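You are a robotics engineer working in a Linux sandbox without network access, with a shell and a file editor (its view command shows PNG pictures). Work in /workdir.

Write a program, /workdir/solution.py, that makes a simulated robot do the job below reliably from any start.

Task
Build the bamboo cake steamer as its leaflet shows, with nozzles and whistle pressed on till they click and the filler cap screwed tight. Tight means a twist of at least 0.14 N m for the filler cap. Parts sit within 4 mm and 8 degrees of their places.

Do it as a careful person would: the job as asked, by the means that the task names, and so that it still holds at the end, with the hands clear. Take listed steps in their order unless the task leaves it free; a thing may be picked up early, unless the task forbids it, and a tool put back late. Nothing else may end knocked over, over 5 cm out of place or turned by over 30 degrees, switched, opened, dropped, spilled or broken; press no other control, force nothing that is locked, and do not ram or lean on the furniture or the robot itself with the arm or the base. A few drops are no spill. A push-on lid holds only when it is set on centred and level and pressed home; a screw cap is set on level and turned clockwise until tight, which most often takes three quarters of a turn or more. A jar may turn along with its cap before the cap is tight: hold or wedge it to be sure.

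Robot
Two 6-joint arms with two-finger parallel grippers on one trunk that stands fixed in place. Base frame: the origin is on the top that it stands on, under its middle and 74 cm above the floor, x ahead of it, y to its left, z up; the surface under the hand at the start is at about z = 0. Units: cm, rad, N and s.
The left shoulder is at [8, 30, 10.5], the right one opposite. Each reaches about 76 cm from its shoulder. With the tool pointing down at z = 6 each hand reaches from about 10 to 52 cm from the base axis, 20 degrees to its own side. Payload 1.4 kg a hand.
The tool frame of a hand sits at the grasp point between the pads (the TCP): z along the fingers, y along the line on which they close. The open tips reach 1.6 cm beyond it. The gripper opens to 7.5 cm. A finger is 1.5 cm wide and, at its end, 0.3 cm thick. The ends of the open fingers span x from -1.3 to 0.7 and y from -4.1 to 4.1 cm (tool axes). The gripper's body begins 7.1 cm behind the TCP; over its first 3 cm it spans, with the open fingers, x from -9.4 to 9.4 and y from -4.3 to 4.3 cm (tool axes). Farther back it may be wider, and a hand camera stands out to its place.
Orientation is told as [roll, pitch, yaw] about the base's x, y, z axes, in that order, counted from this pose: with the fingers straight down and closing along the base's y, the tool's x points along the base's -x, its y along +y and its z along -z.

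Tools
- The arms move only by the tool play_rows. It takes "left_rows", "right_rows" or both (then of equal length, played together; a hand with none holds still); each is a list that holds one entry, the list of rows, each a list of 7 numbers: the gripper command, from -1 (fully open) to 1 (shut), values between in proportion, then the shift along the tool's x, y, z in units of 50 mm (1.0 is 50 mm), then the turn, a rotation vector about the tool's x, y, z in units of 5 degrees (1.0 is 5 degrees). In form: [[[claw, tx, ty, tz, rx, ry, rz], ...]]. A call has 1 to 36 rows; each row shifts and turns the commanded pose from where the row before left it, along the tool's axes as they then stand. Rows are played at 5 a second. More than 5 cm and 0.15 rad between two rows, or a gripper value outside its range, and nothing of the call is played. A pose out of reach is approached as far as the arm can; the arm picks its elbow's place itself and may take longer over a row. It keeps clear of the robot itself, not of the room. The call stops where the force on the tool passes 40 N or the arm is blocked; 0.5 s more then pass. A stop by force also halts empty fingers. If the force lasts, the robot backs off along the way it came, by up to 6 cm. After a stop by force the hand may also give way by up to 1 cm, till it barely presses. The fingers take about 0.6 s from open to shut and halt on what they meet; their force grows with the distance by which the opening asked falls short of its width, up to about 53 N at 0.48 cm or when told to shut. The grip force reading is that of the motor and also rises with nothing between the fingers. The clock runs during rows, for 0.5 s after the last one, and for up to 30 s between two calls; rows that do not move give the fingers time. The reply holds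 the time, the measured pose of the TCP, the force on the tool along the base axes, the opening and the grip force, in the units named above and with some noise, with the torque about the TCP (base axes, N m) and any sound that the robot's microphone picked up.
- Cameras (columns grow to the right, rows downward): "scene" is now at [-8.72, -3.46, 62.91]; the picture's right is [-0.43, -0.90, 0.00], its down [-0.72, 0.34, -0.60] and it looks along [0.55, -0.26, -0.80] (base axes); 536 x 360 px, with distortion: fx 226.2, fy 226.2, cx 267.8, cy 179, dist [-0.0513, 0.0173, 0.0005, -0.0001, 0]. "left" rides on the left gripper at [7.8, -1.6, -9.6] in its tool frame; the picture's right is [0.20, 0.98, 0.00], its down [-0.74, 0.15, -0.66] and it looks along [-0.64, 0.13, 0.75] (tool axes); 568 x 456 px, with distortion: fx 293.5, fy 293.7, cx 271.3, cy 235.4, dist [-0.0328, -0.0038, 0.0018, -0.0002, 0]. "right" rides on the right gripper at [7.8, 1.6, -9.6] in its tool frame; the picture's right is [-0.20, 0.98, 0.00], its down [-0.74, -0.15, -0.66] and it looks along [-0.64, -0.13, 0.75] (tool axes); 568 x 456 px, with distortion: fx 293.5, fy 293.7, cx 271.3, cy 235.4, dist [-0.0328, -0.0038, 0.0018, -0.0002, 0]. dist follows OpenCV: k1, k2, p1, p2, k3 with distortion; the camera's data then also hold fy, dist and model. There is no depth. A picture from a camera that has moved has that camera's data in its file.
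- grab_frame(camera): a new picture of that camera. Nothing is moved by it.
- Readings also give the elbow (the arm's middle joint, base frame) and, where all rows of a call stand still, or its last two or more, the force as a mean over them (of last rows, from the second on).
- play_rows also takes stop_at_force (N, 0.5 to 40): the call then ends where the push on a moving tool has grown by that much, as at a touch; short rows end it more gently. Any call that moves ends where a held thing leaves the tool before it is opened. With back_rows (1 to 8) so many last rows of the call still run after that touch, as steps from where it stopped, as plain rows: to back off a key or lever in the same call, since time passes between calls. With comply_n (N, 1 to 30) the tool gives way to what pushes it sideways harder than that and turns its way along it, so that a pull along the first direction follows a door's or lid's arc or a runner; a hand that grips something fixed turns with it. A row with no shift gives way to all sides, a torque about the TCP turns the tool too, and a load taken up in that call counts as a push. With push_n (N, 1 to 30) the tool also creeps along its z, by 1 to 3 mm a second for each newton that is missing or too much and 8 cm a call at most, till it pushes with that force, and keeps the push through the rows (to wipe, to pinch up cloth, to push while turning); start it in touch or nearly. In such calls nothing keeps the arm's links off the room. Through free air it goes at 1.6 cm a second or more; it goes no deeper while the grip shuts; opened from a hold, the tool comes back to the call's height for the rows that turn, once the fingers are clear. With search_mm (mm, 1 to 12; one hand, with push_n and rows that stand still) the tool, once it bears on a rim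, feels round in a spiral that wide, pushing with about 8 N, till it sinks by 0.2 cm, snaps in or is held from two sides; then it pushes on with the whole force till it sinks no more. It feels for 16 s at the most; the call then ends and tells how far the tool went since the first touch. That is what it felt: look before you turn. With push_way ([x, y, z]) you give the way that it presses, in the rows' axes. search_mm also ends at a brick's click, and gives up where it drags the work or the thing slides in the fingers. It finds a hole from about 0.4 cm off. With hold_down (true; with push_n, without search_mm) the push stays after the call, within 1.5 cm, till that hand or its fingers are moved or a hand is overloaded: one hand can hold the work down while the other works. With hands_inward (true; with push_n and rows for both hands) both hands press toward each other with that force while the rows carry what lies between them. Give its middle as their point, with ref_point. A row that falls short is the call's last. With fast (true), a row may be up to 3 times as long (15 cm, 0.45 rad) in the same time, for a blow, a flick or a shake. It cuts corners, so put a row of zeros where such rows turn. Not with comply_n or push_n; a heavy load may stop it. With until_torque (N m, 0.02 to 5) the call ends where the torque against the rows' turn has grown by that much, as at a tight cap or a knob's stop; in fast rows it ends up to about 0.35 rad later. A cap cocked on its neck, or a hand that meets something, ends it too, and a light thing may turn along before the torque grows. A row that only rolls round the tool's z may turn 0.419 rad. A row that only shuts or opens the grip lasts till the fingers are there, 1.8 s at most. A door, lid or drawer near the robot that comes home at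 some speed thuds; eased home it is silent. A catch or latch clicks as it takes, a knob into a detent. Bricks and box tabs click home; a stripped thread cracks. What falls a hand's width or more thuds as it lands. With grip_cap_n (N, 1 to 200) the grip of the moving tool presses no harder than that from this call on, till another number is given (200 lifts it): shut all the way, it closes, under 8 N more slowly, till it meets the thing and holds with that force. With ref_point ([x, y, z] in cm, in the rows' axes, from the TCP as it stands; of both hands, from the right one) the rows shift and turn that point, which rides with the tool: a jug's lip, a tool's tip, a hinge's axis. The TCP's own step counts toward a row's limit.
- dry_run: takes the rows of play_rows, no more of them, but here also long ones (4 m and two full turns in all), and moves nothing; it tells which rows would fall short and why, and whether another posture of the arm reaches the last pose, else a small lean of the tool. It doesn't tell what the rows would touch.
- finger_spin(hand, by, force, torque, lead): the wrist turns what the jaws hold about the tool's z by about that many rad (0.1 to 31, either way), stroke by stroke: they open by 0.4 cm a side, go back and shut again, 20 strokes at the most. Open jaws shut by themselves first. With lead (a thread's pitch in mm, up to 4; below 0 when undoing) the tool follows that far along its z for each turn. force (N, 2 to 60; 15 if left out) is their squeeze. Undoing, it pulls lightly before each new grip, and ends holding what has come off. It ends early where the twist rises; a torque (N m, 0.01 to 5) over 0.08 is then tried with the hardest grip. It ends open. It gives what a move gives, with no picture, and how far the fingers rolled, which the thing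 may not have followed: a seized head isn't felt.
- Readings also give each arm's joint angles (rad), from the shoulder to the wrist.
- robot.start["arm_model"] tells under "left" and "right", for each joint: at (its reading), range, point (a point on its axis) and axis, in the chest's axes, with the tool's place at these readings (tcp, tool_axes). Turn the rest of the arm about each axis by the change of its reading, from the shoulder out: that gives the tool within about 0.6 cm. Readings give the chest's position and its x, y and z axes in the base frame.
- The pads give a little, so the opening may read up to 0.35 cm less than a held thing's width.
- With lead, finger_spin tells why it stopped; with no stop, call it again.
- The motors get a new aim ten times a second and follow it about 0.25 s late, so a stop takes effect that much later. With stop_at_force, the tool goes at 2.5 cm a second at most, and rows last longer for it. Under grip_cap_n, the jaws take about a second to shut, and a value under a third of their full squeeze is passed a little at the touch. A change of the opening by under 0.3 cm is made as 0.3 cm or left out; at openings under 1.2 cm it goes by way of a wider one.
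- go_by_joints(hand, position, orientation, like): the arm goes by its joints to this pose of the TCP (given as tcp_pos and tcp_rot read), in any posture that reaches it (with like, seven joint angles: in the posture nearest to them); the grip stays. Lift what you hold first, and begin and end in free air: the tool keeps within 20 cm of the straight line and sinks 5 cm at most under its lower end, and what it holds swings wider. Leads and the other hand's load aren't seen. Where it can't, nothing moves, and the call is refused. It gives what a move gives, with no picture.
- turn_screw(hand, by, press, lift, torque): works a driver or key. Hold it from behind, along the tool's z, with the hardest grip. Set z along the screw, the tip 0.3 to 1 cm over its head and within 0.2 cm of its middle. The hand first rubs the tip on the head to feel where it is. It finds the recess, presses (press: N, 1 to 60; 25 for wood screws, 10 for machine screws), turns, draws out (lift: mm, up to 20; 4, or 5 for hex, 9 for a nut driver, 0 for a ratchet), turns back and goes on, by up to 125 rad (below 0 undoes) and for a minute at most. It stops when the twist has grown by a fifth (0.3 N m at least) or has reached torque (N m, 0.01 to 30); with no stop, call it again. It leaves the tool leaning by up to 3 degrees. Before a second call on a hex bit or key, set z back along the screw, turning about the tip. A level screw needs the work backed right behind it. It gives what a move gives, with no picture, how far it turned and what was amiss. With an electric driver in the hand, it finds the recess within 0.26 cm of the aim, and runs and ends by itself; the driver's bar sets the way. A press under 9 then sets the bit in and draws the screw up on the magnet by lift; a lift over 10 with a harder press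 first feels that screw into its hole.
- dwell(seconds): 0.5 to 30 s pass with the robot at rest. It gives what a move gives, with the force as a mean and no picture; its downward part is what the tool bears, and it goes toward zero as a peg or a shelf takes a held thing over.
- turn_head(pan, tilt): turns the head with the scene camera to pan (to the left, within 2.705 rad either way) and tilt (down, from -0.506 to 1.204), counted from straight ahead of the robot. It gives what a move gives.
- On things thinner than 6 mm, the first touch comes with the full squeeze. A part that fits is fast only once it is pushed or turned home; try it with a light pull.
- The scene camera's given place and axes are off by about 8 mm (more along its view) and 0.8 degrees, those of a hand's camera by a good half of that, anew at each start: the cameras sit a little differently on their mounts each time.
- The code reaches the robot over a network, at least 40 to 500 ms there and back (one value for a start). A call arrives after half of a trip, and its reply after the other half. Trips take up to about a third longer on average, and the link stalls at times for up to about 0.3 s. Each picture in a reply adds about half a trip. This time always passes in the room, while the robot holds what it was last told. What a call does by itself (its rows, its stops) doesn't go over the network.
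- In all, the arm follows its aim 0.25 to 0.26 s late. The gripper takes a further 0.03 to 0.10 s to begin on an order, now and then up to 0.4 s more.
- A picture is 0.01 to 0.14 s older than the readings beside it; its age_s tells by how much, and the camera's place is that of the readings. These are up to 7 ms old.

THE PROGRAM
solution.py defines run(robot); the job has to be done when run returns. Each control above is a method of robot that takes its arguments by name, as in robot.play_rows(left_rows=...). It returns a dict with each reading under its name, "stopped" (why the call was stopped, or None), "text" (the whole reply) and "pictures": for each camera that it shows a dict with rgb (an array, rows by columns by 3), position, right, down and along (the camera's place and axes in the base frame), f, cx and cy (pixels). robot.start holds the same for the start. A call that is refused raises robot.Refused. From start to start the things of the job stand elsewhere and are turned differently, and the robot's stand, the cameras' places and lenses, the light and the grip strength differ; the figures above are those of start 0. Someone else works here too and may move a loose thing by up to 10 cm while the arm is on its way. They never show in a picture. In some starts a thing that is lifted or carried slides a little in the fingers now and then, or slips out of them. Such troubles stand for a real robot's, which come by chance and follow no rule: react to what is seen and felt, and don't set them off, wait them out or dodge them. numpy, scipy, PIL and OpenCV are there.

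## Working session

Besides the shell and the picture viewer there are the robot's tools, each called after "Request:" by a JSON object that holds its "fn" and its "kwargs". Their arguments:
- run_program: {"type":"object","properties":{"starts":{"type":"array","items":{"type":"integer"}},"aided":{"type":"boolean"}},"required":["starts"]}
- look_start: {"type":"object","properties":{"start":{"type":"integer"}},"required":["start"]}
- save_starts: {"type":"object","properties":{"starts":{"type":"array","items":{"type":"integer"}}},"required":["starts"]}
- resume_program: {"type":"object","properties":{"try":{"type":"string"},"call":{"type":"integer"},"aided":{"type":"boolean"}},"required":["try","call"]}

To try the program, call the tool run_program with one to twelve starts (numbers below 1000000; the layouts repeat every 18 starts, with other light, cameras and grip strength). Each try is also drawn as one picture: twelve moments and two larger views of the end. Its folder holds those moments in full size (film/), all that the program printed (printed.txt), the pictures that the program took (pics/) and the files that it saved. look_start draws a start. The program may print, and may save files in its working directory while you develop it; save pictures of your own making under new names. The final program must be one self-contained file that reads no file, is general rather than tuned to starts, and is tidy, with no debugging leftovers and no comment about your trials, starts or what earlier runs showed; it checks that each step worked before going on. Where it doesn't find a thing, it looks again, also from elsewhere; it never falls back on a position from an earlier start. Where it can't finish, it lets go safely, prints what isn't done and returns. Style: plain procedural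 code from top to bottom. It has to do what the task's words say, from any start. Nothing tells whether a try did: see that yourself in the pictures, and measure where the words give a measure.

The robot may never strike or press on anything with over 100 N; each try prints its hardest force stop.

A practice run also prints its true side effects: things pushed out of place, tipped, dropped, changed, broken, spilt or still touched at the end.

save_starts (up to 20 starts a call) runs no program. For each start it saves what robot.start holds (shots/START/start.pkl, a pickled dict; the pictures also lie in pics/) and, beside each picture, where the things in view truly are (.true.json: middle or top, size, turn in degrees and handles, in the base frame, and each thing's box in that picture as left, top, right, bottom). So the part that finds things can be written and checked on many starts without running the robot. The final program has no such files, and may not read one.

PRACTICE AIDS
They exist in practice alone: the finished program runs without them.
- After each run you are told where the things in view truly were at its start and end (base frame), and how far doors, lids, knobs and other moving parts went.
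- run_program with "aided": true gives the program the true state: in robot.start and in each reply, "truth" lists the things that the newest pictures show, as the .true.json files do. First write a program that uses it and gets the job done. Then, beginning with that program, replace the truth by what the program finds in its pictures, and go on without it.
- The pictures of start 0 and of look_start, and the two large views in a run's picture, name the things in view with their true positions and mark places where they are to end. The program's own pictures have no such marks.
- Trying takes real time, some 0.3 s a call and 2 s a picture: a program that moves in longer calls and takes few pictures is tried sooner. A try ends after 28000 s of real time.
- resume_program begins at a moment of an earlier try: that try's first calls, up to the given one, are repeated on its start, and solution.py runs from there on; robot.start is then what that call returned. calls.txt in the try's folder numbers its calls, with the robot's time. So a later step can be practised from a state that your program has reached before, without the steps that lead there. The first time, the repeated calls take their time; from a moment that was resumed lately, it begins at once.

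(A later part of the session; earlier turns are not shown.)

```bash
cd /workdir && cat src/g_handling.py
```

```text
# ---------------------------------------------------------------- handling the parts

PAD = np.array([0.0, 0.0, 0.9])
TILTS = np.arange(10, 41, 5) * DEG
STEEP_TILTS = np.arange(-60, 61, 4) * DEG


def leaflet_step(base, places, height, width, depth, push, yaws=(0.0,)):
    """On which part and where on it a part goes, at which height it is held and how wide it is there,
    how deep it goes onto or into its seat, and how hard it is pushed to make it enter."""
    return Record(base=base, poses=[upright(place, yaw) for place in places for yaw in yaws],
                  height=height, width=width, depth=depth, push=push)


STEPS = {
    "deck": leaflet_step("boiler", [UP * DECK_SEAT], 3.1, 2.7, 0.8, 5, yaws=(0.0, np.pi)),
    "whistle": leaflet_step("deck", [WHISTLE_AT], 4.1, 2.06, 0.9, 5),
    "cap": leaflet_step("deck", [NECK_AT + UP * 0.65], 1.7, 3.84, 0.45, 6),
    "nozzle": leaflet_step("deck", STUBS_AT, 2.5, 1.58, 1.1, 18),
    "rod": leaflet_step("deck", [HOLDER_AT], 7.4, 2.66, 2.85, 5),
    "cup": leaflet_step("nozzle", [UP * 1.65], 2.3, 4.7, 1.55, 5),
    "tube": leaflet_step("cup", [UP * 1.9], 4.9, 3.88, 1.2, 3),
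    "stopper": leaflet_step("tube", [UP * 5.38], 2.65, 1.48, 0.85, 3),
}
WIDEST_AT = {"whistle": 4.1, "cap": 1.5, "nozzle": 1.0, "rod": 7.4, "cup": 2.3, "tube": 4.7, "stopper": 1.2}
CLICKING = ("whistle", "nozzle")
PROBES = 0.19 * np.array([(0, 0), (-1, 0), (0, 1), (1, 0), (0, -1), (-2, 0), (-1, 1), (-1, -1), (1.6, 0.6)])


def open_for(job, part):
    """How far the fingers open for a part: less where it stands close to others."""
    form, width = SHAPES[part.kind], STEPS[part.kind].width
    if part.fallen:
        return min(max(2 * form.radius, form.height) + 2, FULL_OPENING)
    room = room_at(job, apply(where(part), UP), [part])[0]
    return np.clip(2 * room - 2, width + 1.3, width + 2.6)


def before(grip):
    """Where the hand stops for a last look on its way to a grip."""
    yaw = yaw_of(grip)
    return pose_of(np.stack([-2 * np.cos(yaw), -2 * np.sin(yaw), 3.8 + 0 * yaw], -1)) @ grip


def holds(kind, yaws=YAWS, tilts=TILTS):
    """The ways to hold a part, as tool poses in the part's frame, by tilt and yaw."""
    axes = tool_axes(*np.meshgrid(yaws, tilts))
    middle = np.r_[KNOB_AT[:2] if kind == "deck" else (0, 0), STEPS[kind].height]
    return pose_of(middle - axes @ PAD, axes)


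def taking_costs(job, arm, part, hold):
    """How badly these holds suit for picking a part up."""
    poses = where(part) @ hold
    costs = sum(awkwardness(job, arm, pose, open_for(job, part), [part]) for pose in (poses, before(poses)))
    tilts = np.pi - lean_of(poses)
    return costs / 2 + strain(arm, raised(poses, 3)) + ((tilts - 18 * DEG) / (12 * DEG)) ** 2


def setting_costs(job, arm, kind, poses):
    """How badly these tool poses suit for setting a part down."""
    step = STEPS[kind]
    return awkwardness(job, arm, poses, step.width + 1, [arm.held]) + strain(arm, raised(poses, step.depth + 1.8))


def grips(arm, part):
    if part.fallen:
        return arm.claw == 1 and arm.opening > 0.9
    return abs(arm.opening - STEPS[part.kind].width + 0.15) < 0.4


def check_hold(arm):
    if not grips(arm, arm.held):
        raise Setback(f"the {arm.held.kind} has slipped out of the fingers")
    arm.held.gripped_at = where(arm.held)[:3, 3]


def close_on(job, arm, part, grip):
    """Brings the open fingers round a part and shuts them."""
    shift(job, arm, grip, stop_at_force=8)
    if length(where(arm.tool)[:3, 3] - grip[:3, 3]) > 0.15 and length(arm.force) < 6:
        shift(job, arm, grip, stop_at_force=8)
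    if length(where(arm.tool)[:3, 3] - grip[:3, 3]) < 0.45:
        set_opening(job, arm, 0)
    if not grips(arm, part):
        set_opening(job, arm, open_for(job, part))
        shift(job, arm, before(grip))
        add_doubt(job, part, drift(part))
        raise Setback(f"the fingers did not get round the {part.kind}")


def take(job, arm, part, hold):
    """Picks a part up, after a look at it from close by."""
    call_on(job, arm)
    planned, cost = where(part) @ hold, taking_costs(job, arm, part, hold)
    travel(job, arm, before(planned), open_for(job, part), onward=[planned, raised(planned, 3.4)])
    look(job, arm.hand, part)
    if part.kind not in LARGE:
        part.pose = min(part.pose @ upright((0, 0, 0), np.arange(360) * DEG),
                        key=lambda pose: length(step_between(planned, where(part.parent) @ pose @ hold)[3:]))
    moved = length(step_between(planned, where(part) @ hold) * (1, 1, 1, 4, 4, 4))
    if part.lost or moved > 1.5 or taking_costs(job, arm, part, hold) > cost + 15:
        raise Setback(f"things have changed round the {part.kind}")
    if moved > 0.5:
        shift(job, arm, before(where(part) @ hold))
    close_on(job, arm, part, where(part) @ hold)
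    part.origin = None if part.parent else Record(base=None, pose=where(part))
    pose = inverse(where(arm.tool)) @ where(part)
    pose[1, 3] -= (pose @ hold)[1, 3]
    put(job, part, arm.tool, where(arm.tool) @ pose, doubt(0.1, 0.3, 1.5, 1.5))
    arm.held, part.dropped, part.hunts = part, None, 0
    check_hold(arm)
    shift(job, arm, raised(where(arm.tool), 3.4))
    check_hold(arm)


def carrying(part, place, height=0.0):
    """The tool pose with which the held part is this high over a place."""
    return raised(place, height) @ inverse(part.pose)


def place_of(seat):
    return where(seat.base) @ seat.pose


def height_over(part, seat):
    return (where(part) - place_of(seat))[2, 3]


def aim_for(job, seat):
    """A seat's place made level and, where a stack has play, drawn toward the plumb line of its stub."""
    point = place_of(seat)[:3, 3]
    if seat.base and seat.base.kind in ("cup", "tube"):
        ways = (apply((where(job.deck) + place_of(job.deck.seat)) / 2, STUBS_AT) - point) * (1, 1, 0)
        point = point + unit(min(ways, key=length)) * min(length(ways).min(), 0.15)
    return upright(point, yaw_of(place_of(seat)))


def line_up(job, arm, seat, depth):
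    """Brings the held part to just above its seat, by pictures of both. Gives its place, turned to suit the hand."""
    part = arm.held
    if not known(seat.base):
        raise Setback("the steamer is not where it was")
    spins = upright((0, 0, 0), np.zeros(1) if part.kind in LARGE else YAWS)
    spin = spins[setting_costs(job, arm, part.kind, carrying(part, place_of(seat) @ spins)).argmin()]
    home = carrying(part, place_of(seat) @ spin)
    travel(job, arm, raised(home, depth + 1.8), pace=2 if part.kind in LARGE else 3, onward=[home])
    for _ in range(5):
        check_hold(arm)
        add_doubt(job, part, doubt(0.02, 0.2, 0.5, 0.5))
        look(job, arm.hand, job.deck if rides_on(seat.base, job.deck) else None)
        if not known(seat.base):
            raise Setback("the steamer is not where it was")
        place = aim_for(job, seat) @ spin
        miss = step_between(where(part), raised(place, depth + 0.7))
        if length(miss[:3]) < 0.3 and length(miss[3:]) * SHAPES[part.kind].radius < 0.25:
            return place
        shift(job, arm, carrying(part, place, depth + (0.7 if length(miss[:2]) < 1 else 1.8)))
    raise Setback(f"the {part.kind} could not be lined up")


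def lower(job, arm, place, depth):
    """Lowers the held part till it touches."""
    part = arm.held
    for height in (0.55, 0.45, 0.4):
        shift(job, arm, carrying(part, place, depth + height))
        if length((where(part) - place)[:2, 3]) < 0.05:
            break
    shift(job, arm, carrying(part, place, -0.6), pace=0.25, rest=0, stop_at_force=4)
    check_hold(arm)


def downward(arm):
    return [float(value) for value in -where(arm.tool)[2, :3]]


def press(job, arm, force):
    """Presses straight down and eases off again."""
    play(job, arm, [arm.command] * 10, push_n=force, push_way=downward(arm))
    play(job, arm, [arm.command] * 7, push_n=1, push_way=downward(arm))
    check_hold(arm)


def feel_for_seat(job, arm, seat, place):
    """Lowers the held part at a place, and then a little beside it, till it sinks into its seat."""
    part, step = arm.held, STEPS[arm.held.kind]
    for probe in PROBES:
        lower(job, arm, pose_of(turn(UP * yaw_of(where(arm.tool)))[:, :2] @ probe) @ place, step.depth)
        if height_over(part, seat) > 0.3 or part is job.cap:
            press(job, arm, step.push)
        if height_over(part, seat) < min(0.68 * step.depth, 0.55) or job.clicked:
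            return True
        shift(job, arm, raised(where(arm.tool), 0.7))
    return False


def seat_part(job, arm, seat):
    """Sets the held part on its seat and pushes it home. False if it stays too high or does not click."""
    kind, job.clicked = arm.held.kind, False
    if not feel_for_seat(job, arm, seat, line_up(job, arm, seat, STEPS[kind].depth)):
        return False
    for force in (18, 25, 30):
        if kind in CLICKING and not job.clicked:
            press(job, arm, force)
    return job.clicked or kind not in CLICKING


def let_go(job, arm, seat):
    """Opens the fingers a little, draws back and looks at the part that was set down."""
    part = arm.held
    pose = upright(np.r_[(where(part) + place_of(seat))[:2, 3] / 2, place_of(seat)[2, 3]], yaw_of(where(part)))
    put(job, part, seat.base, pose, doubt(0.15, 0.1, 6 / max(SHAPES[part.kind].radius, 3), 1))
    arm.held = None
    set_opening(job, arm, STEPS[part.kind].width + 1)
    shift(job, arm, raised(where(arm.tool), 3))
    look(job, arm.hand)


def sits(part, seat):
    """Whether a part is, by the pictures, on its seat."""
    pose = inverse(place_of(seat)) @ where(part)
    lean = lean_of(pose)
    return length(pose[:2, 3]) < 0.4 and lean < 7 * DEG and pose[2, 3] + 0.6 * lean * SHAPES[part.kind].radius < 0.4


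def set_down(job, arm, seat):
    """Sets the held part on a seat, or on the bench for a seat with no base, and lets go of it."""
    part = arm.held
    if seat.base is None:
        lower(job, arm, line_up(job, arm, seat, 0), 0)
        return let_go(job, arm, seat)
    for _ in range(3):
        if seat_part(job, arm, seat):
            break
        shift(job, arm, raised(where(arm.tool), STEPS[part.kind].depth + 1.8 - height_over(part, seat)))
        add_doubt(job, part, drift(part))
    else:
        raise Setback(f"the {part.kind} does not go home")
    let_go(job, arm, seat)
    if part.kind in CLICKING:
        put(job, part, seat.base, place_of(seat), doubt(0.02, 0.02, 0.3, 0.3))
    elif part.seen is False:
        lose(job, part)
    if part.lost or not sits(part, seat):
        raise Setback(f"the {part.kind} does not sit right")
    part.seat = seat
    if part is job.deck:
        boiler, deck = where(job.boiler), where(part)
        put(job, part, None, upright(np.r_[deck[:2, 3], DECK_SEAT], yaw_of(deck)), doubt(0.3, 0.03, 0.1, 1))
        put(job, job.boiler, part, boiler, doubt(0.1, 0.03, 0.1, 0.5))


def let_fall(job, arm):
    """Opens a hand whose part has slipped out or is to find its own rest, and draws back."""
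    part, arm.held = arm.held, None
    pose = where(part)
    pose[2, 3] = resting(part.kind, pose[:3, :3], 0)[2, 3]
    put(job, part, None, pose, np.zeros(6))
    part.lost, part.dropped = True, [pose[:3, 3], part.gripped_at]
    set_opening(job, arm, arm.opening + 1.2)
    if strain(arm, raised(where(arm.tool), 3.6)) < TOO_HARD:
        shift(job, arm, raised(where(arm.tool), 3.6))


def steep_costs(job, arm, part, poses):
    """How badly tool poses suit that may be tilted so far that the gripper's body nears the ground."""
    body = hand_balls(arm, 0)[FINGER_BALLS:]
    lowest = np.min(apply(poses, body[:, :3])[..., 2] - body[:, 3], -1)
    costs = awkwardness(job, arm, poses, open_for(job, part), [part], margin=0.9) + strain(arm, raised(poses, 3.6))
    return costs + 30 * np.clip(TRAY_RIM + 0.6 - lowest, 0, None) ** 2


def righting_hold(job, arm, part):
    """The cost of an arm's best grip on a fallen part, and that grip: across it, as much from its top as can be,
    or else by its two ends."""
    form, pose = SHAPES[part.kind], where(part)
    lean, heading = lean_of(pose), np.arctan2(pose[1, 2], pose[0, 2])
    by_ends = abs(lean - 90 * DEG) < 15 * DEG and form.height < FULL_OPENING - 1
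    yaws = YAWS if lean > 165 * DEG else heading + np.arange(0, 360, 90 if by_ends else 180) * DEG
    axes = tool_axes(*np.meshgrid(yaws, STEEP_TILTS)).reshape(-1, 3, 3)
    lengthwise = abs(axes[:, :, 1] @ pose[:3, 2]) > 0.7
    pads = apply(pose, np.outer(np.where(lengthwise, form.height / 2, WIDEST_AT[part.kind]), UP))
    pads[:, 2] = np.maximum(pads[:, 2], ground_height(job, pads) + 1.2)
    poses = pose_of(pads - axes @ PAD, axes)
    from_top = np.arccos(np.clip(-axes[:, :, 2] @ pose[:3, 2], -1, 1))
    costs = np.maximum(steep_costs(job, arm, part, poses), steep_costs(job, arm, part, before(poses)))
    costs += 2 * TOO_HARD * (costs > 45) + np.maximum(from_top / DEG, 25) / 4
    costs += lengthwise * (3 + 5 * length(axes[:, :2, 2]))
    return costs.min(), inverse(pose) @ poses[costs.argmin()]


def righting_place(job, arm):
    """Where to set a fallen part that is held: upright if the hand can turn it so far, else lying as near to
    upright as can be, with its top toward the arm."""
    part, form = arm.held, SHAPES[arm.held.kind]
    tilts = STEEP_TILTS + np.arctan2(-part.pose[0, 2], -part.pose[2, 2]) % (4 * DEG)
    axes = tool_axes(*np.meshgrid(YAWS, tilts)).reshape(-1, 3, 3) @ part.pose[:3, :3]
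    spots = spare_spots(job, part, [arm])[:, None]
    places = pose_of(spots) @ resting(part.kind, axes, WIDEST_AT[part.kind])
    rests = np.array([0] + FALLEN_LEANS[part.kind]) * DEG
    topple = (lean_of(places)[..., None] - rests) * form.height / form.pieces[0].rings[:2, 0].max()
    costs = np.min(8 * topple**2 + 14 * rests, -1) + steep_costs(job, arm, part, carrying(part, places))
    costs += 4 * np.sum(axes[:, :, 2] * unit(spots - arm.foot.pose[:3, 3]), -1) + 2 * np.arange(len(spots))[:, None]
    job.cost = costs.min()  # DEV
    return places[np.unravel_index(costs.argmin(), costs.shape)]


def set_upright(job, arm):
    """Turns a fallen part that is held toward upright and sets it down."""
    part = arm.held
    add_doubt(job, part, doubt(0.15, 0.1, 3, 3))
    look(job, arm.hand)
    place = righting_place(job, arm)
    travel(job, arm, carrying(part, place, 2.5), pace=3, onward=[carrying(part, place)])
    lower(job, arm, place, 0)
    let_fall(job, arm)
    look(job, arm.hand)


def stand_up(job, part):
    """Looks at a fallen part once more, picks it up and sets it on its foot, or nearer to that."""
    form, pose = SHAPES[part.kind], where(part)
    top = apply(pose, UP * form.height / 2)[0] + UP * (form.radius + 1.2)
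    look_at(job, job.arms.values(), top, job.chance.uniform(-0.8, 0.8), part)
    if part.lost or not part.fallen or length((where(part) - pose)[:3, 3]) > 3:
        raise Setback(f"the {part.kind} does not lie as it seemed to")
    arm = min(job.arms.values(), key=lambda arm: righting_hold(job, arm, part)[0])
    cost, hold = righting_hold(job, arm, part)
    if cost > 2 * TOO_HARD:
        lose(job, part)
        raise Setback(f"no arm gets at the fallen {part.kind}")
    take(job, arm, part, hold)
    set_upright(job, arm)


def widest_stroke(job, arm, place):
    """The longest clockwise row of tool poses in which the arm can hold a cap at this place."""
    poses = place @ holds("cap", heading_to(arm, place[:3, 3]) - yaw_of(place) - 0.125 * np.arange(-14, 15))
    costs = awkwardness(job, arm, poses, STEPS["cap"].width + 1.4, [job.cap], margin=0.9)
    costs += strain(arm, before(poses)) / 3 + strain(arm, raised(poses, 3)) / 3
    rows = [poses[tilt, list(run)] for tilt in range(len(TILTS))
            for free, run in itertools.groupby(range(poses.shape[1]), lambda i: costs[tilt, i] < 10) if free]
    return max(rows, key=len, default=[])


def tighten(job):
    """Screws the cap down stroke by stroke, till it holds against a twist well over the one asked for."""
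    neck = pose_of(NECK_AT + UP * 0.25)
    strokes = [(arm, widest_stroke(job, arm, where(job.deck) @ neck)) for arm in job.arms.values()]
    arm, stroke = max(strokes, key=lambda entry: len(entry[1]) + 6 * (entry[0] is job.busy))
    if len(stroke) < 6:
        raise Setback("no arm can turn the cap")
    stroke = inverse(where(job.deck)) @ stroke
    call_on(job, arm)
    travel(job, arm, before(where(job.deck) @ stroke[0]), STEPS["cap"].width + 1.4)
    planned = where(job.cap)
    look(job, arm.hand, job.deck)
    if job.deck.lost or length((where(job.cap) - planned)[:3, 3]) > 1:
        raise Setback("the steamer is not where it was")
    for _ in range(3 + 150 // (len(stroke) - 3)):
        close_on(job, arm, job.cap, where(job.deck) @ stroke[0])
        push = dict(push_n=4, push_way=downward(arm))
        if glide(job, arm, where(job.deck) @ stroke[1:-2], until_torque=0.3, **push)["stopped"]:
            middle = where(job.deck) @ neck
            onward = middle @ upright((0, 0, 0), -0.07 * np.array([1, 2, 3, 3])) @ inverse(middle) @ where(arm.tool)
            job.tight = glide(job, arm, onward, **push)[arm.hand + "_moment"][2] > 0.32 and grips(arm, job.cap)
        set_opening(job, arm, STEPS["cap"].width + 1.4)
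        add_doubt(job, job.cap, doubt(0, 0.2, 0, 0))
        if job.tight:
            job.cap.seat.pose = pose_of(NECK_AT)
            put(job, job.cap, job.deck, place_of(job.cap.seat), doubt(0.05, 0.3, 1, 1))
            break
        reached = np.argmin(abs(wrapped(yaw_of(where(job.deck) @ stroke) - yaw_of(where(arm.tool)))))
        glide(job, arm, raised(where(job.deck) @ stroke[reached::-1], 0.5))
    shift(job, arm, raised(where(arm.tool), 3))
    look(job, arm.hand)
    if not (job.tight and sits(job.cap, job.cap.seat)):
        job.tight, job.cap.seat = False, None
        raise Setback("the cap does not screw down")
```

```bash
cd /workdir && cat src/h_job.py; cat dev/x6.py; cat dev/lib.py
```

```text
# ---------------------------------------------------------------- the job

HANDOVER = 8
MOST_STEPS = 100
PATIENCE = 3600
MOST_STEPS, PATIENCE = 50, 1700  # DEV

# How far from an arm's foot each kind of part is set on the deck with ease.
EASY_REACH = {"whistle": 48, "cap": 43, "nozzle": 48, "rod": 44, "cup": 48, "tube": 46, "stopper": 42}
STEAMER_ROOM = Record(pieces=[], blocks=[box((-12.7, 12.7), (-7.7, 7.7), (0, 8.3)), box((-12, 12), (-6, 6), (0, 16.5))])


def parts_of(job, kind):
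    return [part for part in job.parts if part.kind == kind]


def survey(job):
    """Looks at the bench from above, with the arms out of the way."""
    for arm in sorted(job.arms.values(), key=lambda arm: arm is not job.busy):
        park(job, arm)
    return look(job, "scene")


def first_sight(job):
    """Learns the cameras' mounts and colour casts, and the lie of the bench, from the pictures at the start."""
    start = job.robot.start["pictures"]
    pads = np.array(list(itertools.product((-2, -1, 0), (-3.9, 3.9), (-4, -3, -2, -1))), float)
    for hand, arm in job.arms.items():
        view = make_view(job, hand, start[hand])
        measure_fingers(job, view)
        learn_cast(job, view, apply(where(arm.tool), pads), "finger")
    learn_cast(job, make_view(job, "scene", start["scene"]), NEAR_BENCH, "bench")
    job.overviews.append(make_view(job, "scene", start["scene"]))
    map_floor(job)


def sees(job, arm, kind, aside):
    """Has a hand look at the parts of a kind, or at their tray. True if it makes out one of them."""
    places = [where(part)[:3, 3] for part in parts_of(job, kind) if not part.lost]
    if not places and kind in job.floor.tray_of:
        places = FLOOR_CELLS[job.floor.tray_of[kind]]
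    if len(places) == 0 or not look_at(job, [arm], np.mean(places, 0) + UP * SHAPES[kind].height, aside):
        return False
    return any(part.seen for part in parts_of(job, kind))


def get_bearings(job):
    """Finds the parts from above, then has each hand look at them from several sides to learn its arm's errors."""
    for arm in job.arms.values():
        park(job, arm, arm.joints[0] if arm.hand == "left" else min(arm.joints[0], 0))
    park(job, job.arms["left"])
    for swing in (0.0, 55 * DEG):
        if any(part.lost for part in job.parts):
            park(job, job.arms["right"], swing)
            look(job, "scene")
    for hand, subjects in (("left", ("deck", "boiler")), ("right", ("stopper", "boiler"))):
        arm = job.arms[hand]
        for kind, aside in zip(np.repeat(subjects, 2), (0.0, 0.6, 0.6, -0.6)):
            if not sees(job, arm, kind, aside):
                survey(job)
                sees(job, arm, kind, aside / 2)
        set_opening(job, arm, 2.5)
        measure_fingers(job, look(job, hand))
    map_floor(job)
    job.oriented = True


def hunt(job, part):
    """Looks for a lost part from above, then with the hands: first near where it was and where the head cannot see."""
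    part.hunts += 1
    overview = survey(job)
    spots = FLOOR_CELLS[::3, ::3][job.floor.bench[::3, ::3]]
    spots[:, 2] = ground_height(job, spots) * bool(part.dropped)
    spots = spots[(spots[:, 0] < job.floor.back) & (room_at(job, spots, [part]) > 1.5)] + 2 * UP
    apart = length(spots[:, None] - spots)
    hints = likely_spots(job, overview, part, np.eye(4))
    hints = hints[hints[:, 0] < job.floor.back - 4]
    tray = FLOOR_CELLS[job.floor.tray_of["stopper"]].mean(0)
    home = where(job.boiler)[:3, 3] if part.kind in ("tube", *LARGE) else tray
    odds = np.where(unhidden(job, overview, spots), 1.0, 6.0)
    odds += np.minimum(np.sum(length(spots[:, None] - hints) < 4, 1), 20)
    odds *= 0.05 + np.exp(-(length(spots - home) / 35) ** 2)
    if part.pose[:3, 3].any():
        trail = np.linspace(*part.dropped, 9) if part.dropped else part.pose[None, :3, 3]
        near = np.exp(-(length((spots[:, None] - trail)[..., :2]).min(1) / 11) ** 2)
        odds += near * (20 * odds + 10) / part.hunts
    for _ in range(8 * min(part.hunts, 2)):
        if not part.lost:
            return
        best = np.argmax(odds * (np.exp(-(apart / 7) ** 2) @ odds))
        view = look_at(job, job.arms.values(), spots[best], job.chance.uniform(-0.8, 0.8))
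        odds[apart[best] < 5] *= 0.3
        if view:
            odds[unhidden(job, view, spots) & (length(spots - where(view.camera)[:3, 3]) < 35)] *= 0.2


def reach_cost(job, pose):
    """How hard the arms would find it to build on a deck at this pose, handing parts over where they must."""
    total = 0
    for kind, easy in EASY_REACH.items():
        places = {"whistle": [WHISTLE_AT], "cap": [NECK_AT], "rod": [HOLDER_AT]}.get(kind, STUBS_AT)
        for part, place in zip(parts_of(job, kind), apply(pose, places)):
            spans = np.array([length((place - foot)[:2]) for foot in ARM_FOOT.values()])
            fetch = np.array([length(where(part)[:3, 3] - foot) * (not part.lost) for foot in ARM_FOOT.values()])
            total += np.min(np.clip((fetch - 50) / 4, 0, 2) + ((spans - np.clip(spans, 22, easy)) / 4) ** 2)
    return total


def free_seats(job, kind):
    """The empty seats for a kind of part: each is a pose on another part, its base."""
    step = STEPS[kind]
    taken = [part.seat for part in parts_of(job, kind) if part.seat]
    return [Record(base=base, pose=pose, cost=reach_cost(job, where(base) @ pose) if kind == "deck" else 0)
            for base in parts_of(job, step.base) for pose in step.poses
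            if not any(seat.base is base and np.allclose(seat.pose, pose) for seat in taken)]


def spare_spots(job, part, arms):
    """A few free, level spots within the reach of these arms, the best first."""
    radius = SHAPES[part.kind].radius
    level = [cv2.distanceTransform(np.uint8(cells), cv2.DIST_L2, 5) for cells in (job.floor.bare, job.floor.trays)]
    spots = FLOOR_CELLS[np.maximum(*level) > min(radius + 2.5, np.max(level) - 1)]
    spots[:, 2] = TRAY_FLOOR * on_map(job.floor.trays, spots)
    spans = np.array([length(spots - arm.foot.pose[:3, 3]) for arm in arms])
    room = np.min([room_at(job, spots, [part]), spots[:, 1] - job.floor.right - 6, job.floor.back - spots[:, 0]], 0)
    costs = np.sum((spans - np.clip(spans, 24, 38)) ** 2, 0) / 30 + 9 * (spots[:, 0] < 9)
    costs += np.clip(radius + 6 - room, 0, None) ** 2 + 0.1 * part.fallen * np.clip(13 - room, 0, None) ** 2
    costs += length(spots - where(part)[:3, 3]) / 30
    costs += sum(6 * (length((spots - pose[:3, 3])[:, :2]) < 6) for arm in arms for pose in arm.setbacks)
    best = []
    for _ in range(4):
        best.append(spots[costs.argmin()])
        costs += 20 * (length(spots - best[-1]) < 8)
    return np.array(best)


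def spare_place(job, part, arms):
    return Record(base=None, pose=upright(spare_spots(job, part, arms)[0], yaw_of(where(part))))


def plan(job, parts, seats):
    """Chooses the next part, its seat, the arm and the grip. No seat: the other arm has to take the part over."""
    kind, arms = parts[0].kind, list(job.arms.values())
    taking = np.array([[taking_costs(job, arm, part, holds(kind)) for part in parts] for arm in arms])
    setting = np.array([[setting_costs(job, arm, kind, place_of(seat) @ holds(kind)) + seat.cost
                         for seat in seats] for arm in arms])
    if kind != "deck":
        setting = setting.min(-1, keepdims=True)
    direct = taking[:, :, None] + setting[:, None]
    relayed = taking[:, :, None] + setting[::-1].min((-1, -2), keepdims=True)[:, None] + HANDOVER
    costs = np.minimum(direct, relayed) + np.reshape([arm is not job.busy for arm in arms], (2, 1, 1, 1, 1))
    table = costs.min((0, 3, 4))
    part, seat = min(zip(*linear_sum_assignment(np.minimum(table, 3 * TOO_HARD))), key=lambda pair: table[pair])
    if table[part, seat] - seats[seat].cost > 2 * TOO_HARD:
        if parts[part].parent is None:
            lose(job, parts[part])
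        raise Setback(f"no arm gets the {kind} to its place")
    arm, tilt, yaw = np.unravel_index(costs[:, part, seat].argmin(), costs[:, part, seat].shape)
    choice = arm, part, seat, tilt, yaw
    job.cost = table[part, seat]  # DEV
    return arms[arm], parts[part], holds(kind)[tilt, yaw], seats[seat] if direct[choice] < relayed[choice] else None


def fit(job, kind):
    """Brings one more part of this kind to its seat, or nearer to it."""
    loose = [part for part in parts_of(job, kind) if part.seat is None and known(part)]
    if not loose:
        raise Setback(f"a {kind} is nowhere to be seen")
    arm, part, hold, seat = plan(job, [part for part in loose if part.parent] or loose, free_seats(job, kind))
    if part is job.deck and not part.dropped:
        planned = where(job.boiler)
        look_at(job, [arm], planned[:3, 3] + UP * BOILER_SIZE[2], wanted=job.boiler)
        if job.boiler.lost or length(step_between(planned, where(job.boiler))) > 1.5:
            raise Setback("the boiler is not where it was")
    take(job, arm, part, hold)
    if part is job.deck:
        look(job, "scene")
    set_down(job, arm, seat or spare_place(job, part, job.arms.values()))


def hemmed_in(job, part):
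    """Whether a part stands so near the boiler that the steamer, once it has grown, would bar every grip on it."""
    if part.parent or part.lost or part.kind in LARGE or gap_to(STEAMER_ROOM, where(job.boiler), part.pose[:3, 3]) > 10:
        return False
    for arm in job.arms.values():
        hold, balls = holds(part.kind), hand_balls(arm, open_for(job, part))
        gaps = gap_to(STEAMER_ROOM, where(job.boiler), apply(part.pose @ hold, balls[:, :3])) - balls[:, 3]
        if np.any((gaps.min(-1) > 0.5) & (taking_costs(job, arm, part, hold) < 25)):
            return False
    return True


def move_aside(job, part):
    """Sets a part down where there is more room round it."""
    part.cleared = True
    arms = list(job.arms.values())
    costs = np.array([taking_costs(job, arm, part, holds(part.kind)) for arm in arms])
    arm, tilt, yaw = np.unravel_index(costs.argmin(), costs.shape)
    if costs.min() < TOO_HARD:
        take(job, arms[arm], part, holds(part.kind)[tilt, yaw])
        set_down(job, arms[arm], spare_place(job, part, arms))


def free_hands(job):
    """Puts back what a hand still holds after a setback: where it came from or, failing that, on a free spot."""
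    for arm in job.arms.values():
        if arm.held and not grips(arm, arm.held):
            let_fall(job, arm)
        elif arm.held and arm.held.fallen:
            set_upright(job, arm)
        elif arm.held:
            origin, arm.held.origin = arm.held.origin, None
            set_down(job, arm, origin or spare_place(job, arm.held, [arm]))


def put_down(job):
    """Lowers what a hand still holds till it touches, and lets go of it."""
    for arm in job.arms.values():
        if arm.held:
            shift(job, arm, raised(where(arm.tool), -1 - where(arm.held)[2, 3]), pace=0.5, stop_at_force=4)
            let_fall(job, arm)


def still_to_do(job):
    """What the leaflet still asks for, in its order."""
    tasks = []
    for kind in STEPS:
        tasks += [kind for part in parts_of(job, kind) if part.seat is None]
        tasks += ["tightening"] * (kind == "cap" and not job.tight)
    return tasks


def next_step(job):
    """Finds what is lost, stands up what has fallen, and does the next thing that the leaflet asks for."""
    task = still_to_do(job)[0]
    free_hands(job)
    if not job.oriented:
        get_bearings(job)
    for part in job.parts:
        if part.lost and (not part.hunts or part.kind in (task, *LARGE)):
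            hunt(job, part)
    if not known(job.boiler):
        raise Setback("the boiler is nowhere to be seen")
    for part in known_parts(job):
        if part.fallen:
            return stand_up(job, part)
    for part in job.parts:
        if not part.cleared and part.kind not in (task, "whistle") and hemmed_in(job, part):
            move_aside(job, part)
    if task == "tightening":
        tighten(job)
    else:
        fit(job, task)


def stand_back(job):
    """Frees the hands and takes them away from the work."""
    if not any(works(free_hands, job) for _ in range(3)):
        works(put_down, job)
    return any(works(survey, job) for _ in range(3))


def inspect(job):
    """Looks the finished steamer over from above, and from close by where a part seems to be missing."""
    survey(job)
    for part in [part for part in job.parts if part.kind in ("rod", "stopper") and part.seen is False]:
        look_at(job, job.arms.values(), where(part)[:3, 3] + UP * (SHAPES[part.kind].height + 1), wanted=part)


def build(job):
    """Goes on step by step till the steamer is built or nothing helps any more."""
    for _ in range(MOST_STEPS):
        if not still_to_do(job) or job.clock > PATIENCE:
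            break
        if not works(next_step, job):
            stand_back(job)
        elif not still_to_do(job):
            works(inspect, job)


def run(robot):
    job = new_job(robot)
    first_sight(job)
    build(job)
    tasks = still_to_do(job) + ["clearing the hands"] * (not stand_back(job))
    print("Not done: " + ", ".join(tasks) if tasks else "The steamer is built.")
# maps self-collision refusals near the right arm's base by dry runs
def run(robot):
    import re, os
    _S.out = open('out.txt', 'w')
    job = new_job(robot); first_sight(job)
    for arm in job.arms.values(): park(job, arm, arm.joints[0] if arm.hand == "left" else min(arm.joints[0], 0))
    hand = 'right' if int(os.getcwd().split('start')[-1]) == 3 else 'left'
    park(job, job.arms['right']); park(job, job.arms['left'], None if hand == 'right' else -40 * DEG)
    arm = job.arms[hand]; R = np.random.default_rng(1); out = []
    while len(out) < 900:
        a, r = R.uniform(-40 if hand == 'right' else 0, 110) * DEG, R.uniform(8, 19)
        axes = tool_axes(R.uniform(-np.pi, np.pi), R.uniform(-40, 60) * DEG)
        pose = pose_of(ARM_FOOT['right'] + (r * np.cos(a), r * np.sin(a), R.uniform(1, 8)), axes)
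        if strain(arm, pose) > 60: continue
        q = true_joints(arm, pose)[0]; up = ways_up(arm, pose)[3]
        joints = np.vstack([np.linspace(arm.joints, up, 10)[1:], np.linspace(up, q, 5)[1:]])
        poses = [arm.command] + [reading_for(arm, p) for p in arm.foot.pose @ arm_chain(joints)[0]]
        rows = [[-0.1, *map(float, step_between(np.eye(4), inverse(s) @ e) / ROW_UNITS)] for s, e in zip(poses, poses[1:])]
        try: t = robot.dry_run(**{hand + '_rows': [rows]})['text']
        except robot.Refused: continue
        out.append((pose, t))
    _pk.dump(out, open('map.pkl', 'wb')); job.robot = None; job.overviews = []; _pk.dump(job, open('ck_0.pkl', 'wb'))
    print(sum('fall short' in t for _, t in out))
import glob as _g, pickle, sys, time, json
import os
for _f in ['/workdir/solution.py'] if os.environ.get('BUILT') else sorted(_g.glob('/workdir/src/*.py')): exec(compile(open(_f).read(),_f,'exec'))
if '_S' in globals(): os.chdir('/tmp'); _S.out=open('/tmp/out2.txt','w')
np.set_printoptions(precision=2, suppress=True, linewidth=200)
KIND={'steamer boiler':'boiler','steam deck':'deck','sieve cup':'cup','bamboo tube':'tube','tube stopper':'stopper','push rod':'rod','steam nozzle':'nozzle','filler cap':'cap','steam whistle':'whistle'}
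def old_shots(run):
    L=pickle.load(open(f'/workdir/runs/{run}/log.pkl','rb')); out=[]
    for r in L:
        if r['tag']!='shot': last=r
        else:
            for h,p in r['pictures'].items(): out.append((h,p,last,r.get('truth')))
    return L[0],out
def overlay(job,view,sc=1.5,extra=()):
    im=cv2.resize(np.clip(view.image[...,::-1],0,255).astype(np.uint8),None,fx=sc,fy=sc,interpolation=cv2.INTER_CUBIC)
    pts=list(extra)
    for p in job.parts:
        if not p.lost:
            e,_=visible_edges(job,view,p,where(p)); pts.append((project(view,apply(where(p),e[:,:3])),(0,255,255)))
    for u,col in pts:
        for x in u: cv2.circle(im,tuple(np.round(((x+.5)*sc-.5)*8).astype(int).tolist()),5,col,-1,cv2.LINE_AA,3)
    return im[::-1,::-1].copy() if view.name in HANDS else im
def sheet(ims,cols,out='/workdir/v/a.png'):
    H=max(i.shape[0] for i in ims);W=max(i.shape[1] for i in ims)
    ims=[np.pad(i,((0,H-i.shape[0]),(0,W-i.shape[1]),(0,0))) for i in ims]
    while len(ims)%cols: ims.append(np.zeros_like(ims[0]))
    cv2.imwrite(out,np.vstack([np.hstack(ims[i:i+cols]) for i in range(0,len(ims),cols)]))
def true_parts(job,T,spread):
    T=[t for t in T if t['name'] in KIND and KIND[t['name']] not in('cap','whistle')]
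    L=[(KIND[t['name']],upright([*t['centre'][:2],t['foot_top_z'][0]],t['yaw']*DEG)) for t in T]
    for k,p in list(L):
        if k=='rod': L+=[('cap',pose_of((0,18,0))@p),('whistle',pose_of((0,10,0))@p)]
    job.parts=[]
    for k,p in L: job.parts.append(add_body(job,k,None,p,spread)); job.parts[-1].lost=False
_C={}
def run_dir(run): return _g.glob('/workdir/runs/'+run)[0]
def log_of(run):
    if run not in _C:
        d=run_dir(run); L=pickle.load(open(d+'/log.pkl','rb'))
        looks=sorted(int(f.split('_')[-1][:-4]) for f in _g.glob(d+'/ov_*.pkl'))
        files=sorted((f for f in _g.glob(d+'/pics/*.png') if '/000_' not in f),key=lambda f:int(f.split('/')[-1].split('_')[0]))
        off=looks[0]-1-[e[0] for e in L].index('grab_frame')
        _C[run]=({i+1+off:e for i,e in enumerate(L)},dict(zip(looks[::-1],files[::-1])))
    return _C[run]
def load_job(run,n):
    cks=sorted(int(f.split('_')[-1][:-4]) for f in _g.glob(run_dir(run)+'/ck_*.pkl'))
    job=pickle.load(open(run_dir(run)+'/ck_%d.pkl'%max([c for c in cks if c<=n] or cks[:1]),'rb')); return job
def load_picture(job,run,n):
    L,F=log_of(run); (name,p),=L[n][2]['pictures'].items(); p=dict(p,rgb=cv2.imread(F[n])[...,::-1])
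    m=n
    while L[m][0] in ('grab_frame','dry_run'): m-=1
    note(job,L[m][2]); return name,p
def load_view(job,run,n): return make_view(job,*load_picture(job,run,n))
def truth_of(run,n):
    T=log_of(run)[0][n][2].get('truth') or []; return T if isinstance(T,list) else T['things']
import glob
_lj=load_job
def load_job(run,n):
    job=_lj(run,n)
    for b in job.bodies:
        for a,v in dict(fallen=False,dropped=None,gripped_at=None,hunts=0).items(): b.__dict__.setdefault(a,v)
    job.floor.bench&=np.any([length(FLOOR_CELLS - foot) < 62 for foot in ARM_FOOT.values()], 0)
    for a in job.arms.values(): a.setbacks=getattr(a,'setbacks',[])
    return job
def pp(T): return '(%.2f %.2f %.2f head%.0f l%.1f)' % (*T[:3,3], np.arctan2(T[1,2],T[0,2])/DEG, lean_of(T)/DEG)
```

```bash
cd /workdir && cat src/a_geometry.py; grep -n "def arm_rods" -A22 src/*.py; grep -n "def standing_things" -A22 src/*.py; grep -n "def gap_to(" -A14 src/*.py
```

```text
"""Builds the bamboo cake steamer in the order of its leaflet.

Lengths are in cm, angles in rad, forces in N. A pose is a 4 x 4 matrix.
"""
import itertools
from types import SimpleNamespace as Record

import cv2
import numpy as np
from scipy.optimize import linear_sum_assignment
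from scipy.spatial import ConvexHull
from scipy.spatial.transform import Rotation


# ---------------------------------------------------------------- poses

DEG = np.pi / 180
UP = np.array([0.0, 0.0, 1.0])


def turn(vector):
    vector = np.array(vector, float)
    return Rotation.from_rotvec(vector.reshape(-1, 3)).as_matrix().reshape(vector.shape + (3,))


def turn_vector(axes):
    return Rotation.from_matrix(axes).as_rotvec()


def pose_of(position=(0, 0, 0), axes=np.eye(3)):
    position, axes = np.asarray(position, float), np.asarray(axes, float)
    pose = np.zeros(np.broadcast_shapes(position.shape[:-1], axes.shape[:-2]) + (4, 4))
    pose[..., :3, :3], pose[..., :3, 3], pose[..., 3, 3] = axes, position, 1
    return pose


def upright(position, yaw=0.0):
    return pose_of(position, turn(np.multiply.outer(yaw, UP)))


def inverse(pose):
    return np.linalg.inv(pose)


def apply(pose, points):
    return np.atleast_2d(points) @ np.swapaxes(pose[..., :3, :3], -1, -2) + pose[..., None, :3, 3]


def nudged(pose, step):
    """The pose shifted by step[:3] and turned about its own origin by step[3:]."""
    return pose_of(pose[:3, 3] + step[:3], turn(step[3:]) @ pose[:3, :3])


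def step_between(start, end):
    return np.r_[end[:3, 3] - start[:3, 3], turn_vector(end[:3, :3] @ start[:3, :3].T)]


def raised(pose, height):
    return pose_of(UP * height) @ pose


def yaw_of(pose):
    return np.arctan2(-pose[..., 0, 1], pose[..., 1, 1])


def lean_of(pose):
    return np.arccos(np.clip(pose[..., 2, 2], -1, 1))


def wrapped(angle):
    return (angle + np.pi) % (2 * np.pi) - np.pi


def length(vectors):
    return np.linalg.norm(vectors, axis=-1)


def unit(vectors):
    return vectors / (length(vectors)[..., None] + 1e-12)


def lever(offset):
    """Turns a small step of a body into the step of a point that lies at this offset."""
    matrix = np.eye(6)
    matrix[:3, 3:] = np.cross(np.eye(3), offset).T
    return matrix


# ---------------------------------------------------------------- the arms
# Joint angles count from the posture with the upper arm upright and the fingers down.

HANDS = ("left", "right")
ARM_FOOT = {"left": np.array([6.0, 30.0, 0.0]), "right": np.array([6.0, -30.0, 0.0])}
FINGERS_DOWN = np.diag([-1.0, 1.0, -1.0])
JOINT_AXES = np.array([[0, 0, 1], [0, 1, 0], [0, 1, 0], [0, 1, 0], [1, 0, 0], [0, 0, 1]], float)
LINKS = np.array([[2, 0, 10.5], [0, 0, 26.4], [24.5, 0, 6], [0, 0, -7.4], [0, 0, 0], [-4.4, 0, -16.625]])
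JOINT_LOW = np.array([-2.58, -1.535, -1.535, -3.1, -1.535, -2.059])
JOINT_HIGH = np.array([2.58, 2.059, 1.483, -0.035, 1.535, 2.059])
LINK_WEIGHTS = np.array([0.0, 12.0, 9.0, 4.0, 3.5, 6.0])


def tool_axes(yaw, tilt):
    """Fingers that close level, leaning by tilt from straight down toward the heading yaw."""
    return turn(np.multiply.outer(yaw, UP)) @ turn(np.multiply.outer(tilt, [0, -1, 0])) @ FINGERS_DOWN


def arm_chain(joints):
    """Tool pose, joint positions (and the TCP) and joint axes, all from the arm's foot."""
    axes, position = np.eye(3), np.zeros(joints.shape[:-1] + (3,))
    points, directions = [position], []
    for i in range(6):
        axes = axes @ turn(np.multiply.outer(joints[..., i], JOINT_AXES[i]))
        position = position + axes @ LINKS[i]
        points.append(position)
        directions.append(axes @ JOINT_AXES[i])
    return pose_of(position, axes @ FINGERS_DOWN), np.stack(points, -2), np.stack(directions, -2)


def arm_joints(pose):
    """Joint angles for a tool pose given from the arm's foot, and how much reach is left."""
    axes = pose[..., :3, :3] @ FINGERS_DOWN
    wrist = pose[..., :3, 3] - axes @ LINKS[5]
    swing = np.arctan2(wrist[..., 1], wrist[..., 0])
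    local = turn(np.multiply.outer(-swing, UP)) @ axes
    pitch = np.arctan2(local[..., 0, 2], local[..., 2, 2])
    sway = -np.arcsin(np.clip(local[..., 1, 2], -1, 1))
    roll = np.arctan2(local[..., 1, 0], local[..., 1, 1])
    out = length(wrist[..., :2]) - LINKS[3, 2] * np.sin(pitch) - LINKS[0, 0]
    high = wrist[..., 2] - LINKS[3, 2] * np.cos(pitch) - LINKS[0, 2]
    span, upper, fore = np.hypot(out, high), length(LINKS[1]), length(LINKS[2])
    bend = np.arccos(np.clip((span**2 - upper**2 - fore**2) / (2 * upper * fore), -1, 1))
    shoulder = np.arctan2(out, high) - np.arctan2(fore * np.sin(bend), upper + fore * np.cos(bend))
    elbow = bend - np.arctan2(LINKS[2, 0], LINKS[2, 2])
    return np.stack([swing, shoulder, elbow, pitch - shoulder - elbow, sway, roll], -1), upper + fore - span


def arm_jacobian(joints):
    _, points, directions = arm_chain(joints)
    return np.vstack([np.cross(directions, points[6] - points[:6]).T, directions.T])


def gravity_torques(joints):
    """What the arm's own weight asks of each joint, in N m."""
    _, points, directions = arm_chain(joints)
    middles = (points[:-1] + points[1:]) / 2
    moments = [LINK_WEIGHTS[i:] @ np.cross(middles[i:] - points[i], -UP) for i in range(6)]
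    return np.sum(directions * moments, axis=1) / 100


src/d_vision.py:164:def arm_rods(arm, pose):
src/d_vision.py-165-    """Rough rods round an arm whose tool is at this pose, as (start, end, radius)."""
src/d_vision.py-166-    points = apply(arm.foot.pose, arm_chain(true_joints(arm, pose)[0])[1])
src/d_vision.py-167-    hand = apply(pose, np.array([[-4.4, 0, -7], [0, 0, 0], [8, 0, -10]]))
src/d_vision.py-168-    return [(points[0], points[1], 5.5), (points[1], points[2], 5), (points[2], points[3], 6.5),
src/d_vision.py-169-            (points[3], hand[0], 6.5), (hand[0], hand[1], 2 + arm.opening / 2), (points[4], hand[2], 2.5)]
src/d_vision.py-170-
src/d_vision.py-171-
src/d_vision.py-172-def behind_arms(job, points, eye):
src/d_vision.py-173-    """Which points the arms hide from the eye."""
src/d_vision.py-174-    hit = np.zeros(points.shape[:-1], bool)
src/d_vision.py-175-    rays, slack = unit(eye - points), 0 if job.oriented else 1
src/d_vision.py-176-    for arm in job.arms.values():
src/d_vision.py-177-        for start, end, radius in arm_rods(arm, where(arm.tool)):
src/d_vision.py-178-            for ball in np.linspace(start, end, int(length(end - start) / 3) + 2):
src/d_vision.py-179-                along = np.sum((ball - points) * rays, -1)
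src/d_vision.py-180-                hit |= (along > 0) & (np.sum((ball - points) ** 2, -1) - along**2 < (radius + slack) ** 2)
src/d_vision.py-181-    return hit
src/d_vision.py-182-
src/d_vision.py-183-
src/d_vision.py-184-def unhidden(job, view, points, but=None):
src/d_vision.py-185-    """Which points are in the picture with no part of the job or of the robot before them."""
src/d_vision.py-186-    eye = where(view.camera)[:3, 3]
src/e_search.py:57:def standing_things(job, but=()):
src/e_search.py-58-    """The shapes and poses of what stands on the bench; a lost part counts where it was last."""
src/e_search.py-59-    parts = [part for part in job.parts if not any(part is other for other in but)]
src/e_search.py-60-    return ROBOT_FEET + [(SHAPES[part.kind], where(part)) for part in parts]
src/e_search.py-61-
src/e_search.py-62-
src/e_search.py-63-def room_at(job, spots, but=()):
src/e_search.py-64-    return np.min([gap_to(*thing, spots + 1.6 * UP) for thing in standing_things(job, but)], 0)
src/e_search.py-65-
src/e_search.py-66-
src/e_search.py-67-def ground_height(job, spots):
src/e_search.py-68-    """How high the bench, a tray or the steamer's deck is at each spot."""
src/e_search.py-69-    over_deck = np.all(abs(apply(inverse(where(job.deck)), spots)[:, :2]) < DECK_SIZE[:2], 1) & bool(job.deck.seat)
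src/e_search.py-70-    return np.where(over_deck, DECK_TOP, TRAY_FLOOR * on_map(job.floor.trays, spots))
src/e_search.py-71-
src/e_search.py-72-
src/e_search.py-73-def coloured_spots(job, view, part, height):
src/e_search.py-74-    """The spots on the ground over which, at this height, the view has a part's colour."""
src/e_search.py-75-    stride = (2 if view.name in HANDS else 1) * (4 if part.kind in LARGE else 1)
src/e_search.py-76-    pixels = np.vstack([np.argwhere(stain(view, part.kind)[::stride, ::stride])[:, ::-1] * stride, (0, 0)])
src/e_search.py-77-    found = []
src/e_search.py-78-    for level in (TRAY_FLOOR / 2, DECK_TOP) if part.dropped else (TRAY_FLOOR / 2,):
src/e_search.py-79-        spots = on_level(view, pixels, level + height)
src/b_shapes.py:178:def gap_to(form, pose, points):
src/b_shapes.py-179-    """How far each point is from a shape at this pose."""
src/b_shapes.py-180-    points = apply(inverse(pose), points)
src/b_shapes.py-181-    gaps = [np.max(points @ planes[:, :3].T + planes[:, 3], axis=-1) for planes in form.blocks]
src/b_shapes.py-182-    for piece in form.pieces:
src/b_shapes.py-183-        local = points - piece.at
src/b_shapes.py-184-        gaps.append(np.maximum(length(local[..., :2]) - piece.radius,
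src/b_shapes.py-185-                               abs(local[..., 2] - piece.height / 2) - piece.height / 2))
src/b_shapes.py-186-    return np.min(gaps, axis=0)
src/b_shapes.py-187-
src/b_shapes.py-188-
```

```bash
cd /workdir/dev && grep -n "ROBOT_FEET" -A6 ../src/*.py | head -30; cat > t40.py <<'E'
exec(open('lib.py').read())
import re, collections
for run,hand in (('034_start3','right'),('034_start6','left')):
    M=pickle.load(open(f'/workdir/runs/{run}/map.pkl','rb'))
    print(hand,len(M))
    c=collections.Counter(re.sub(r'[-\d.]+','#',t)[:330] for p,t in M)
    for t,n in c.most_common(12): print(n,t)
    print([t for p,t in M if 'fall short' in t][:3])
E
python3 t40.py
```

```text
../src/b_shapes.py:106:ROBOT_FEET = [(HEAD_POLE, np.eye(4))] + [(ARM_BASE, pose_of(foot)) for foot in ARM_FOOT.values()]
../src/b_shapes.py-107-
../src/b_shapes.py-108-
../src/b_shapes.py-109-def resting(kind, axes, height):
../src/b_shapes.py-110-    """The pose of a part that rests on level ground with these axes, with this height on its axis over the origin."""
../src/b_shapes.py-111-    axis = axes[..., 2]
../src/b_shapes.py-112-    profile = SHAPES[kind].pieces[0].profile if kind in FALLEN_LEANS else np.zeros((1, 2))
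--
../src/e_search.py:60:    return ROBOT_FEET + [(SHAPES[part.kind], where(part)) for part in parts]
../src/e_search.py-61-
../src/e_search.py-62-
../src/e_search.py-63-def room_at(job, spots, but=()):
../src/e_search.py-64-    return np.min([gap_to(*thing, spots + 1.6 * UP) for thing in standing_things(job, but)], 0)
../src/e_search.py-65-
../src/e_search.py-66-
right 900
389 every row is in reach
106 right hand would fall short: row # (row #: the arm would meet the robot's body; short by # cm and # rad; no clear posture reaches the last pose from here; it does with the tool turned by [#, #, #] rad about the base axes)
68 right hand would fall short: row #, #, # (row #: the arm would meet the robot's body; short by # cm and # rad; no clear posture reaches the last pose from here)
64 right hand would fall short: row #, # (row #: the arm would meet the robot's body; short by # cm and # rad; no clear posture reaches the last pose from here)
63 right hand would fall short: row #, # (row #: the arm would meet the robot's body; short by # cm and # rad; no clear posture reaches the last pose from here; it does with the tool turned by [#, #, #] rad about the base axes)
47 right hand would fall short: row #, #, # (row #: the arm would meet the robot's body; short by # cm and # rad; no clear posture reaches the last pose from here; it does with the tool turned by [#, #, #] rad about the base axes)
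45 right hand would fall short: row #, #, #, # (row #: the arm would meet the robot's body; short by # cm and # rad; no clear posture reaches the last pose from here)
36 right hand would fall short: row #, #, #, #, # (row #: the arm would meet the robot's body; short by # cm and # rad; no clear posture reaches the last pose from here)
29 right hand would fall short: row #, #, #, # (row #: the arm would meet the robot's body; short by # cm and # rad; no clear posture reaches the last pose from here; it does with the tool turned by [#, #, #] rad about the base axes)
17 right hand would fall short: row # (row #: the arm would meet the robot's body; short by # cm and # rad; no clear posture reaches the last pose from here)
12 right hand would fall short: row #, #, #, #, # (row #: the arm would meet the robot's body; short by # cm and # rad; no clear posture reaches the last pose from here; it does with the tool turned by [#, #, #] rad about the base axes)
7 right hand would fall short: row #, #, #, #, #, # (row #: the arm would meet the robot's body; short by # cm and # rad; no clear posture reaches the last pose from here)
["right hand would fall short: row 13 (row 13: the arm would meet the robot's body; short by 1.9 cm and 0.052 rad; no clear posture reaches the last pose from here; it does with the tool turned by [-0.209, 0.14, 0.087] rad about the base axes)", "right hand would fall short: row 11, 12, 13 (row 11: the arm would meet the robot's body; short by 1.4 cm and 0.017 rad; no clear posture reaches the last pose from here)", "right hand would fall short: row 10, 11, 12, 13 (row 10: the arm would meet the robot's body; short by 2.4 cm and 0.0 rad; no clear posture reaches the last pose from here)"]
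left 900
423 every row is in reach
68 left hand would fall short: row # (row #: the arm would meet the robot's body; short by # cm and # rad; no clear posture reaches the last pose from here; it does with the tool turned by [#, #, #] rad about the base axes)
61 left hand would fall short: row #, # (row #: the arm would meet the robot's body; short by # cm and # rad; no clear posture reaches the last pose from here)
48 left hand would fall short: row #, #, #, #, # (row #: the arm would meet the other arm; short by # cm and # rad; no clear posture reaches the last pose from here)
42 left hand would fall short: row #, #, # (row #: the arm would meet the robot's body; short by # cm and # rad; no clear posture reaches the last pose from here)
34 left hand would fall short: row # (row #: the arm would meet the robot's body; short by # cm and # rad; no clear posture reaches the last pose from here)
27 left hand would fall short: row #, #, #, # (row #: the arm would meet the other arm; short by # cm and # rad; no clear posture reaches the last pose from here)
26 left hand would fall short: row #, # (row #: the arm would meet the robot's body; short by # cm and # rad; no clear posture reaches the last pose from here; it does with the tool turned by [#, #, #] rad about the base axes)
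25 left hand would fall short: row #, #, # (row #: the arm would meet the other arm; short by # cm and # rad; no clear posture reaches the last pose from here)
25 left hand would fall short: row #, # (row #: the arm would meet the other arm; short by # cm and # rad; no clear posture reaches the last pose from here; it does with the tool turned by [#, #, #] rad about the base axes)
23 left hand would fall short: row # (row #: the arm would meet the other arm; short by # cm and # rad; no clear posture reaches the last pose from here; it does with the tool turned by [#, #, #] rad about the base axes)
22 left hand would fall short: row #, #, # (row #: the arm would meet the other arm; short by # cm and # rad; no clear posture reaches the last pose from here; it does with the tool turned by [#, #, #] rad about the base axes)
["left hand would fall short: row 12, 13 (row 12: the arm would meet the robot's body; short by 2.0 cm and 0.0 rad; no clear posture reaches the last pose from here)", 'left hand would fall short: row 9, 10, 11, 12, 13 (row 9: the arm would meet the other arm; short by 2.3 cm and 0.035 rad; no clear posture reaches the last pose from here)', "left hand would fall short: row 12, 13 (row 12: the arm would meet the robot's body; short by 2.2 cm and 0.0 rad; no clear posture reaches the last pose from here; it does with the tool turned by [0.209, -0.07, 0.122] rad about the base axes)"]
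```

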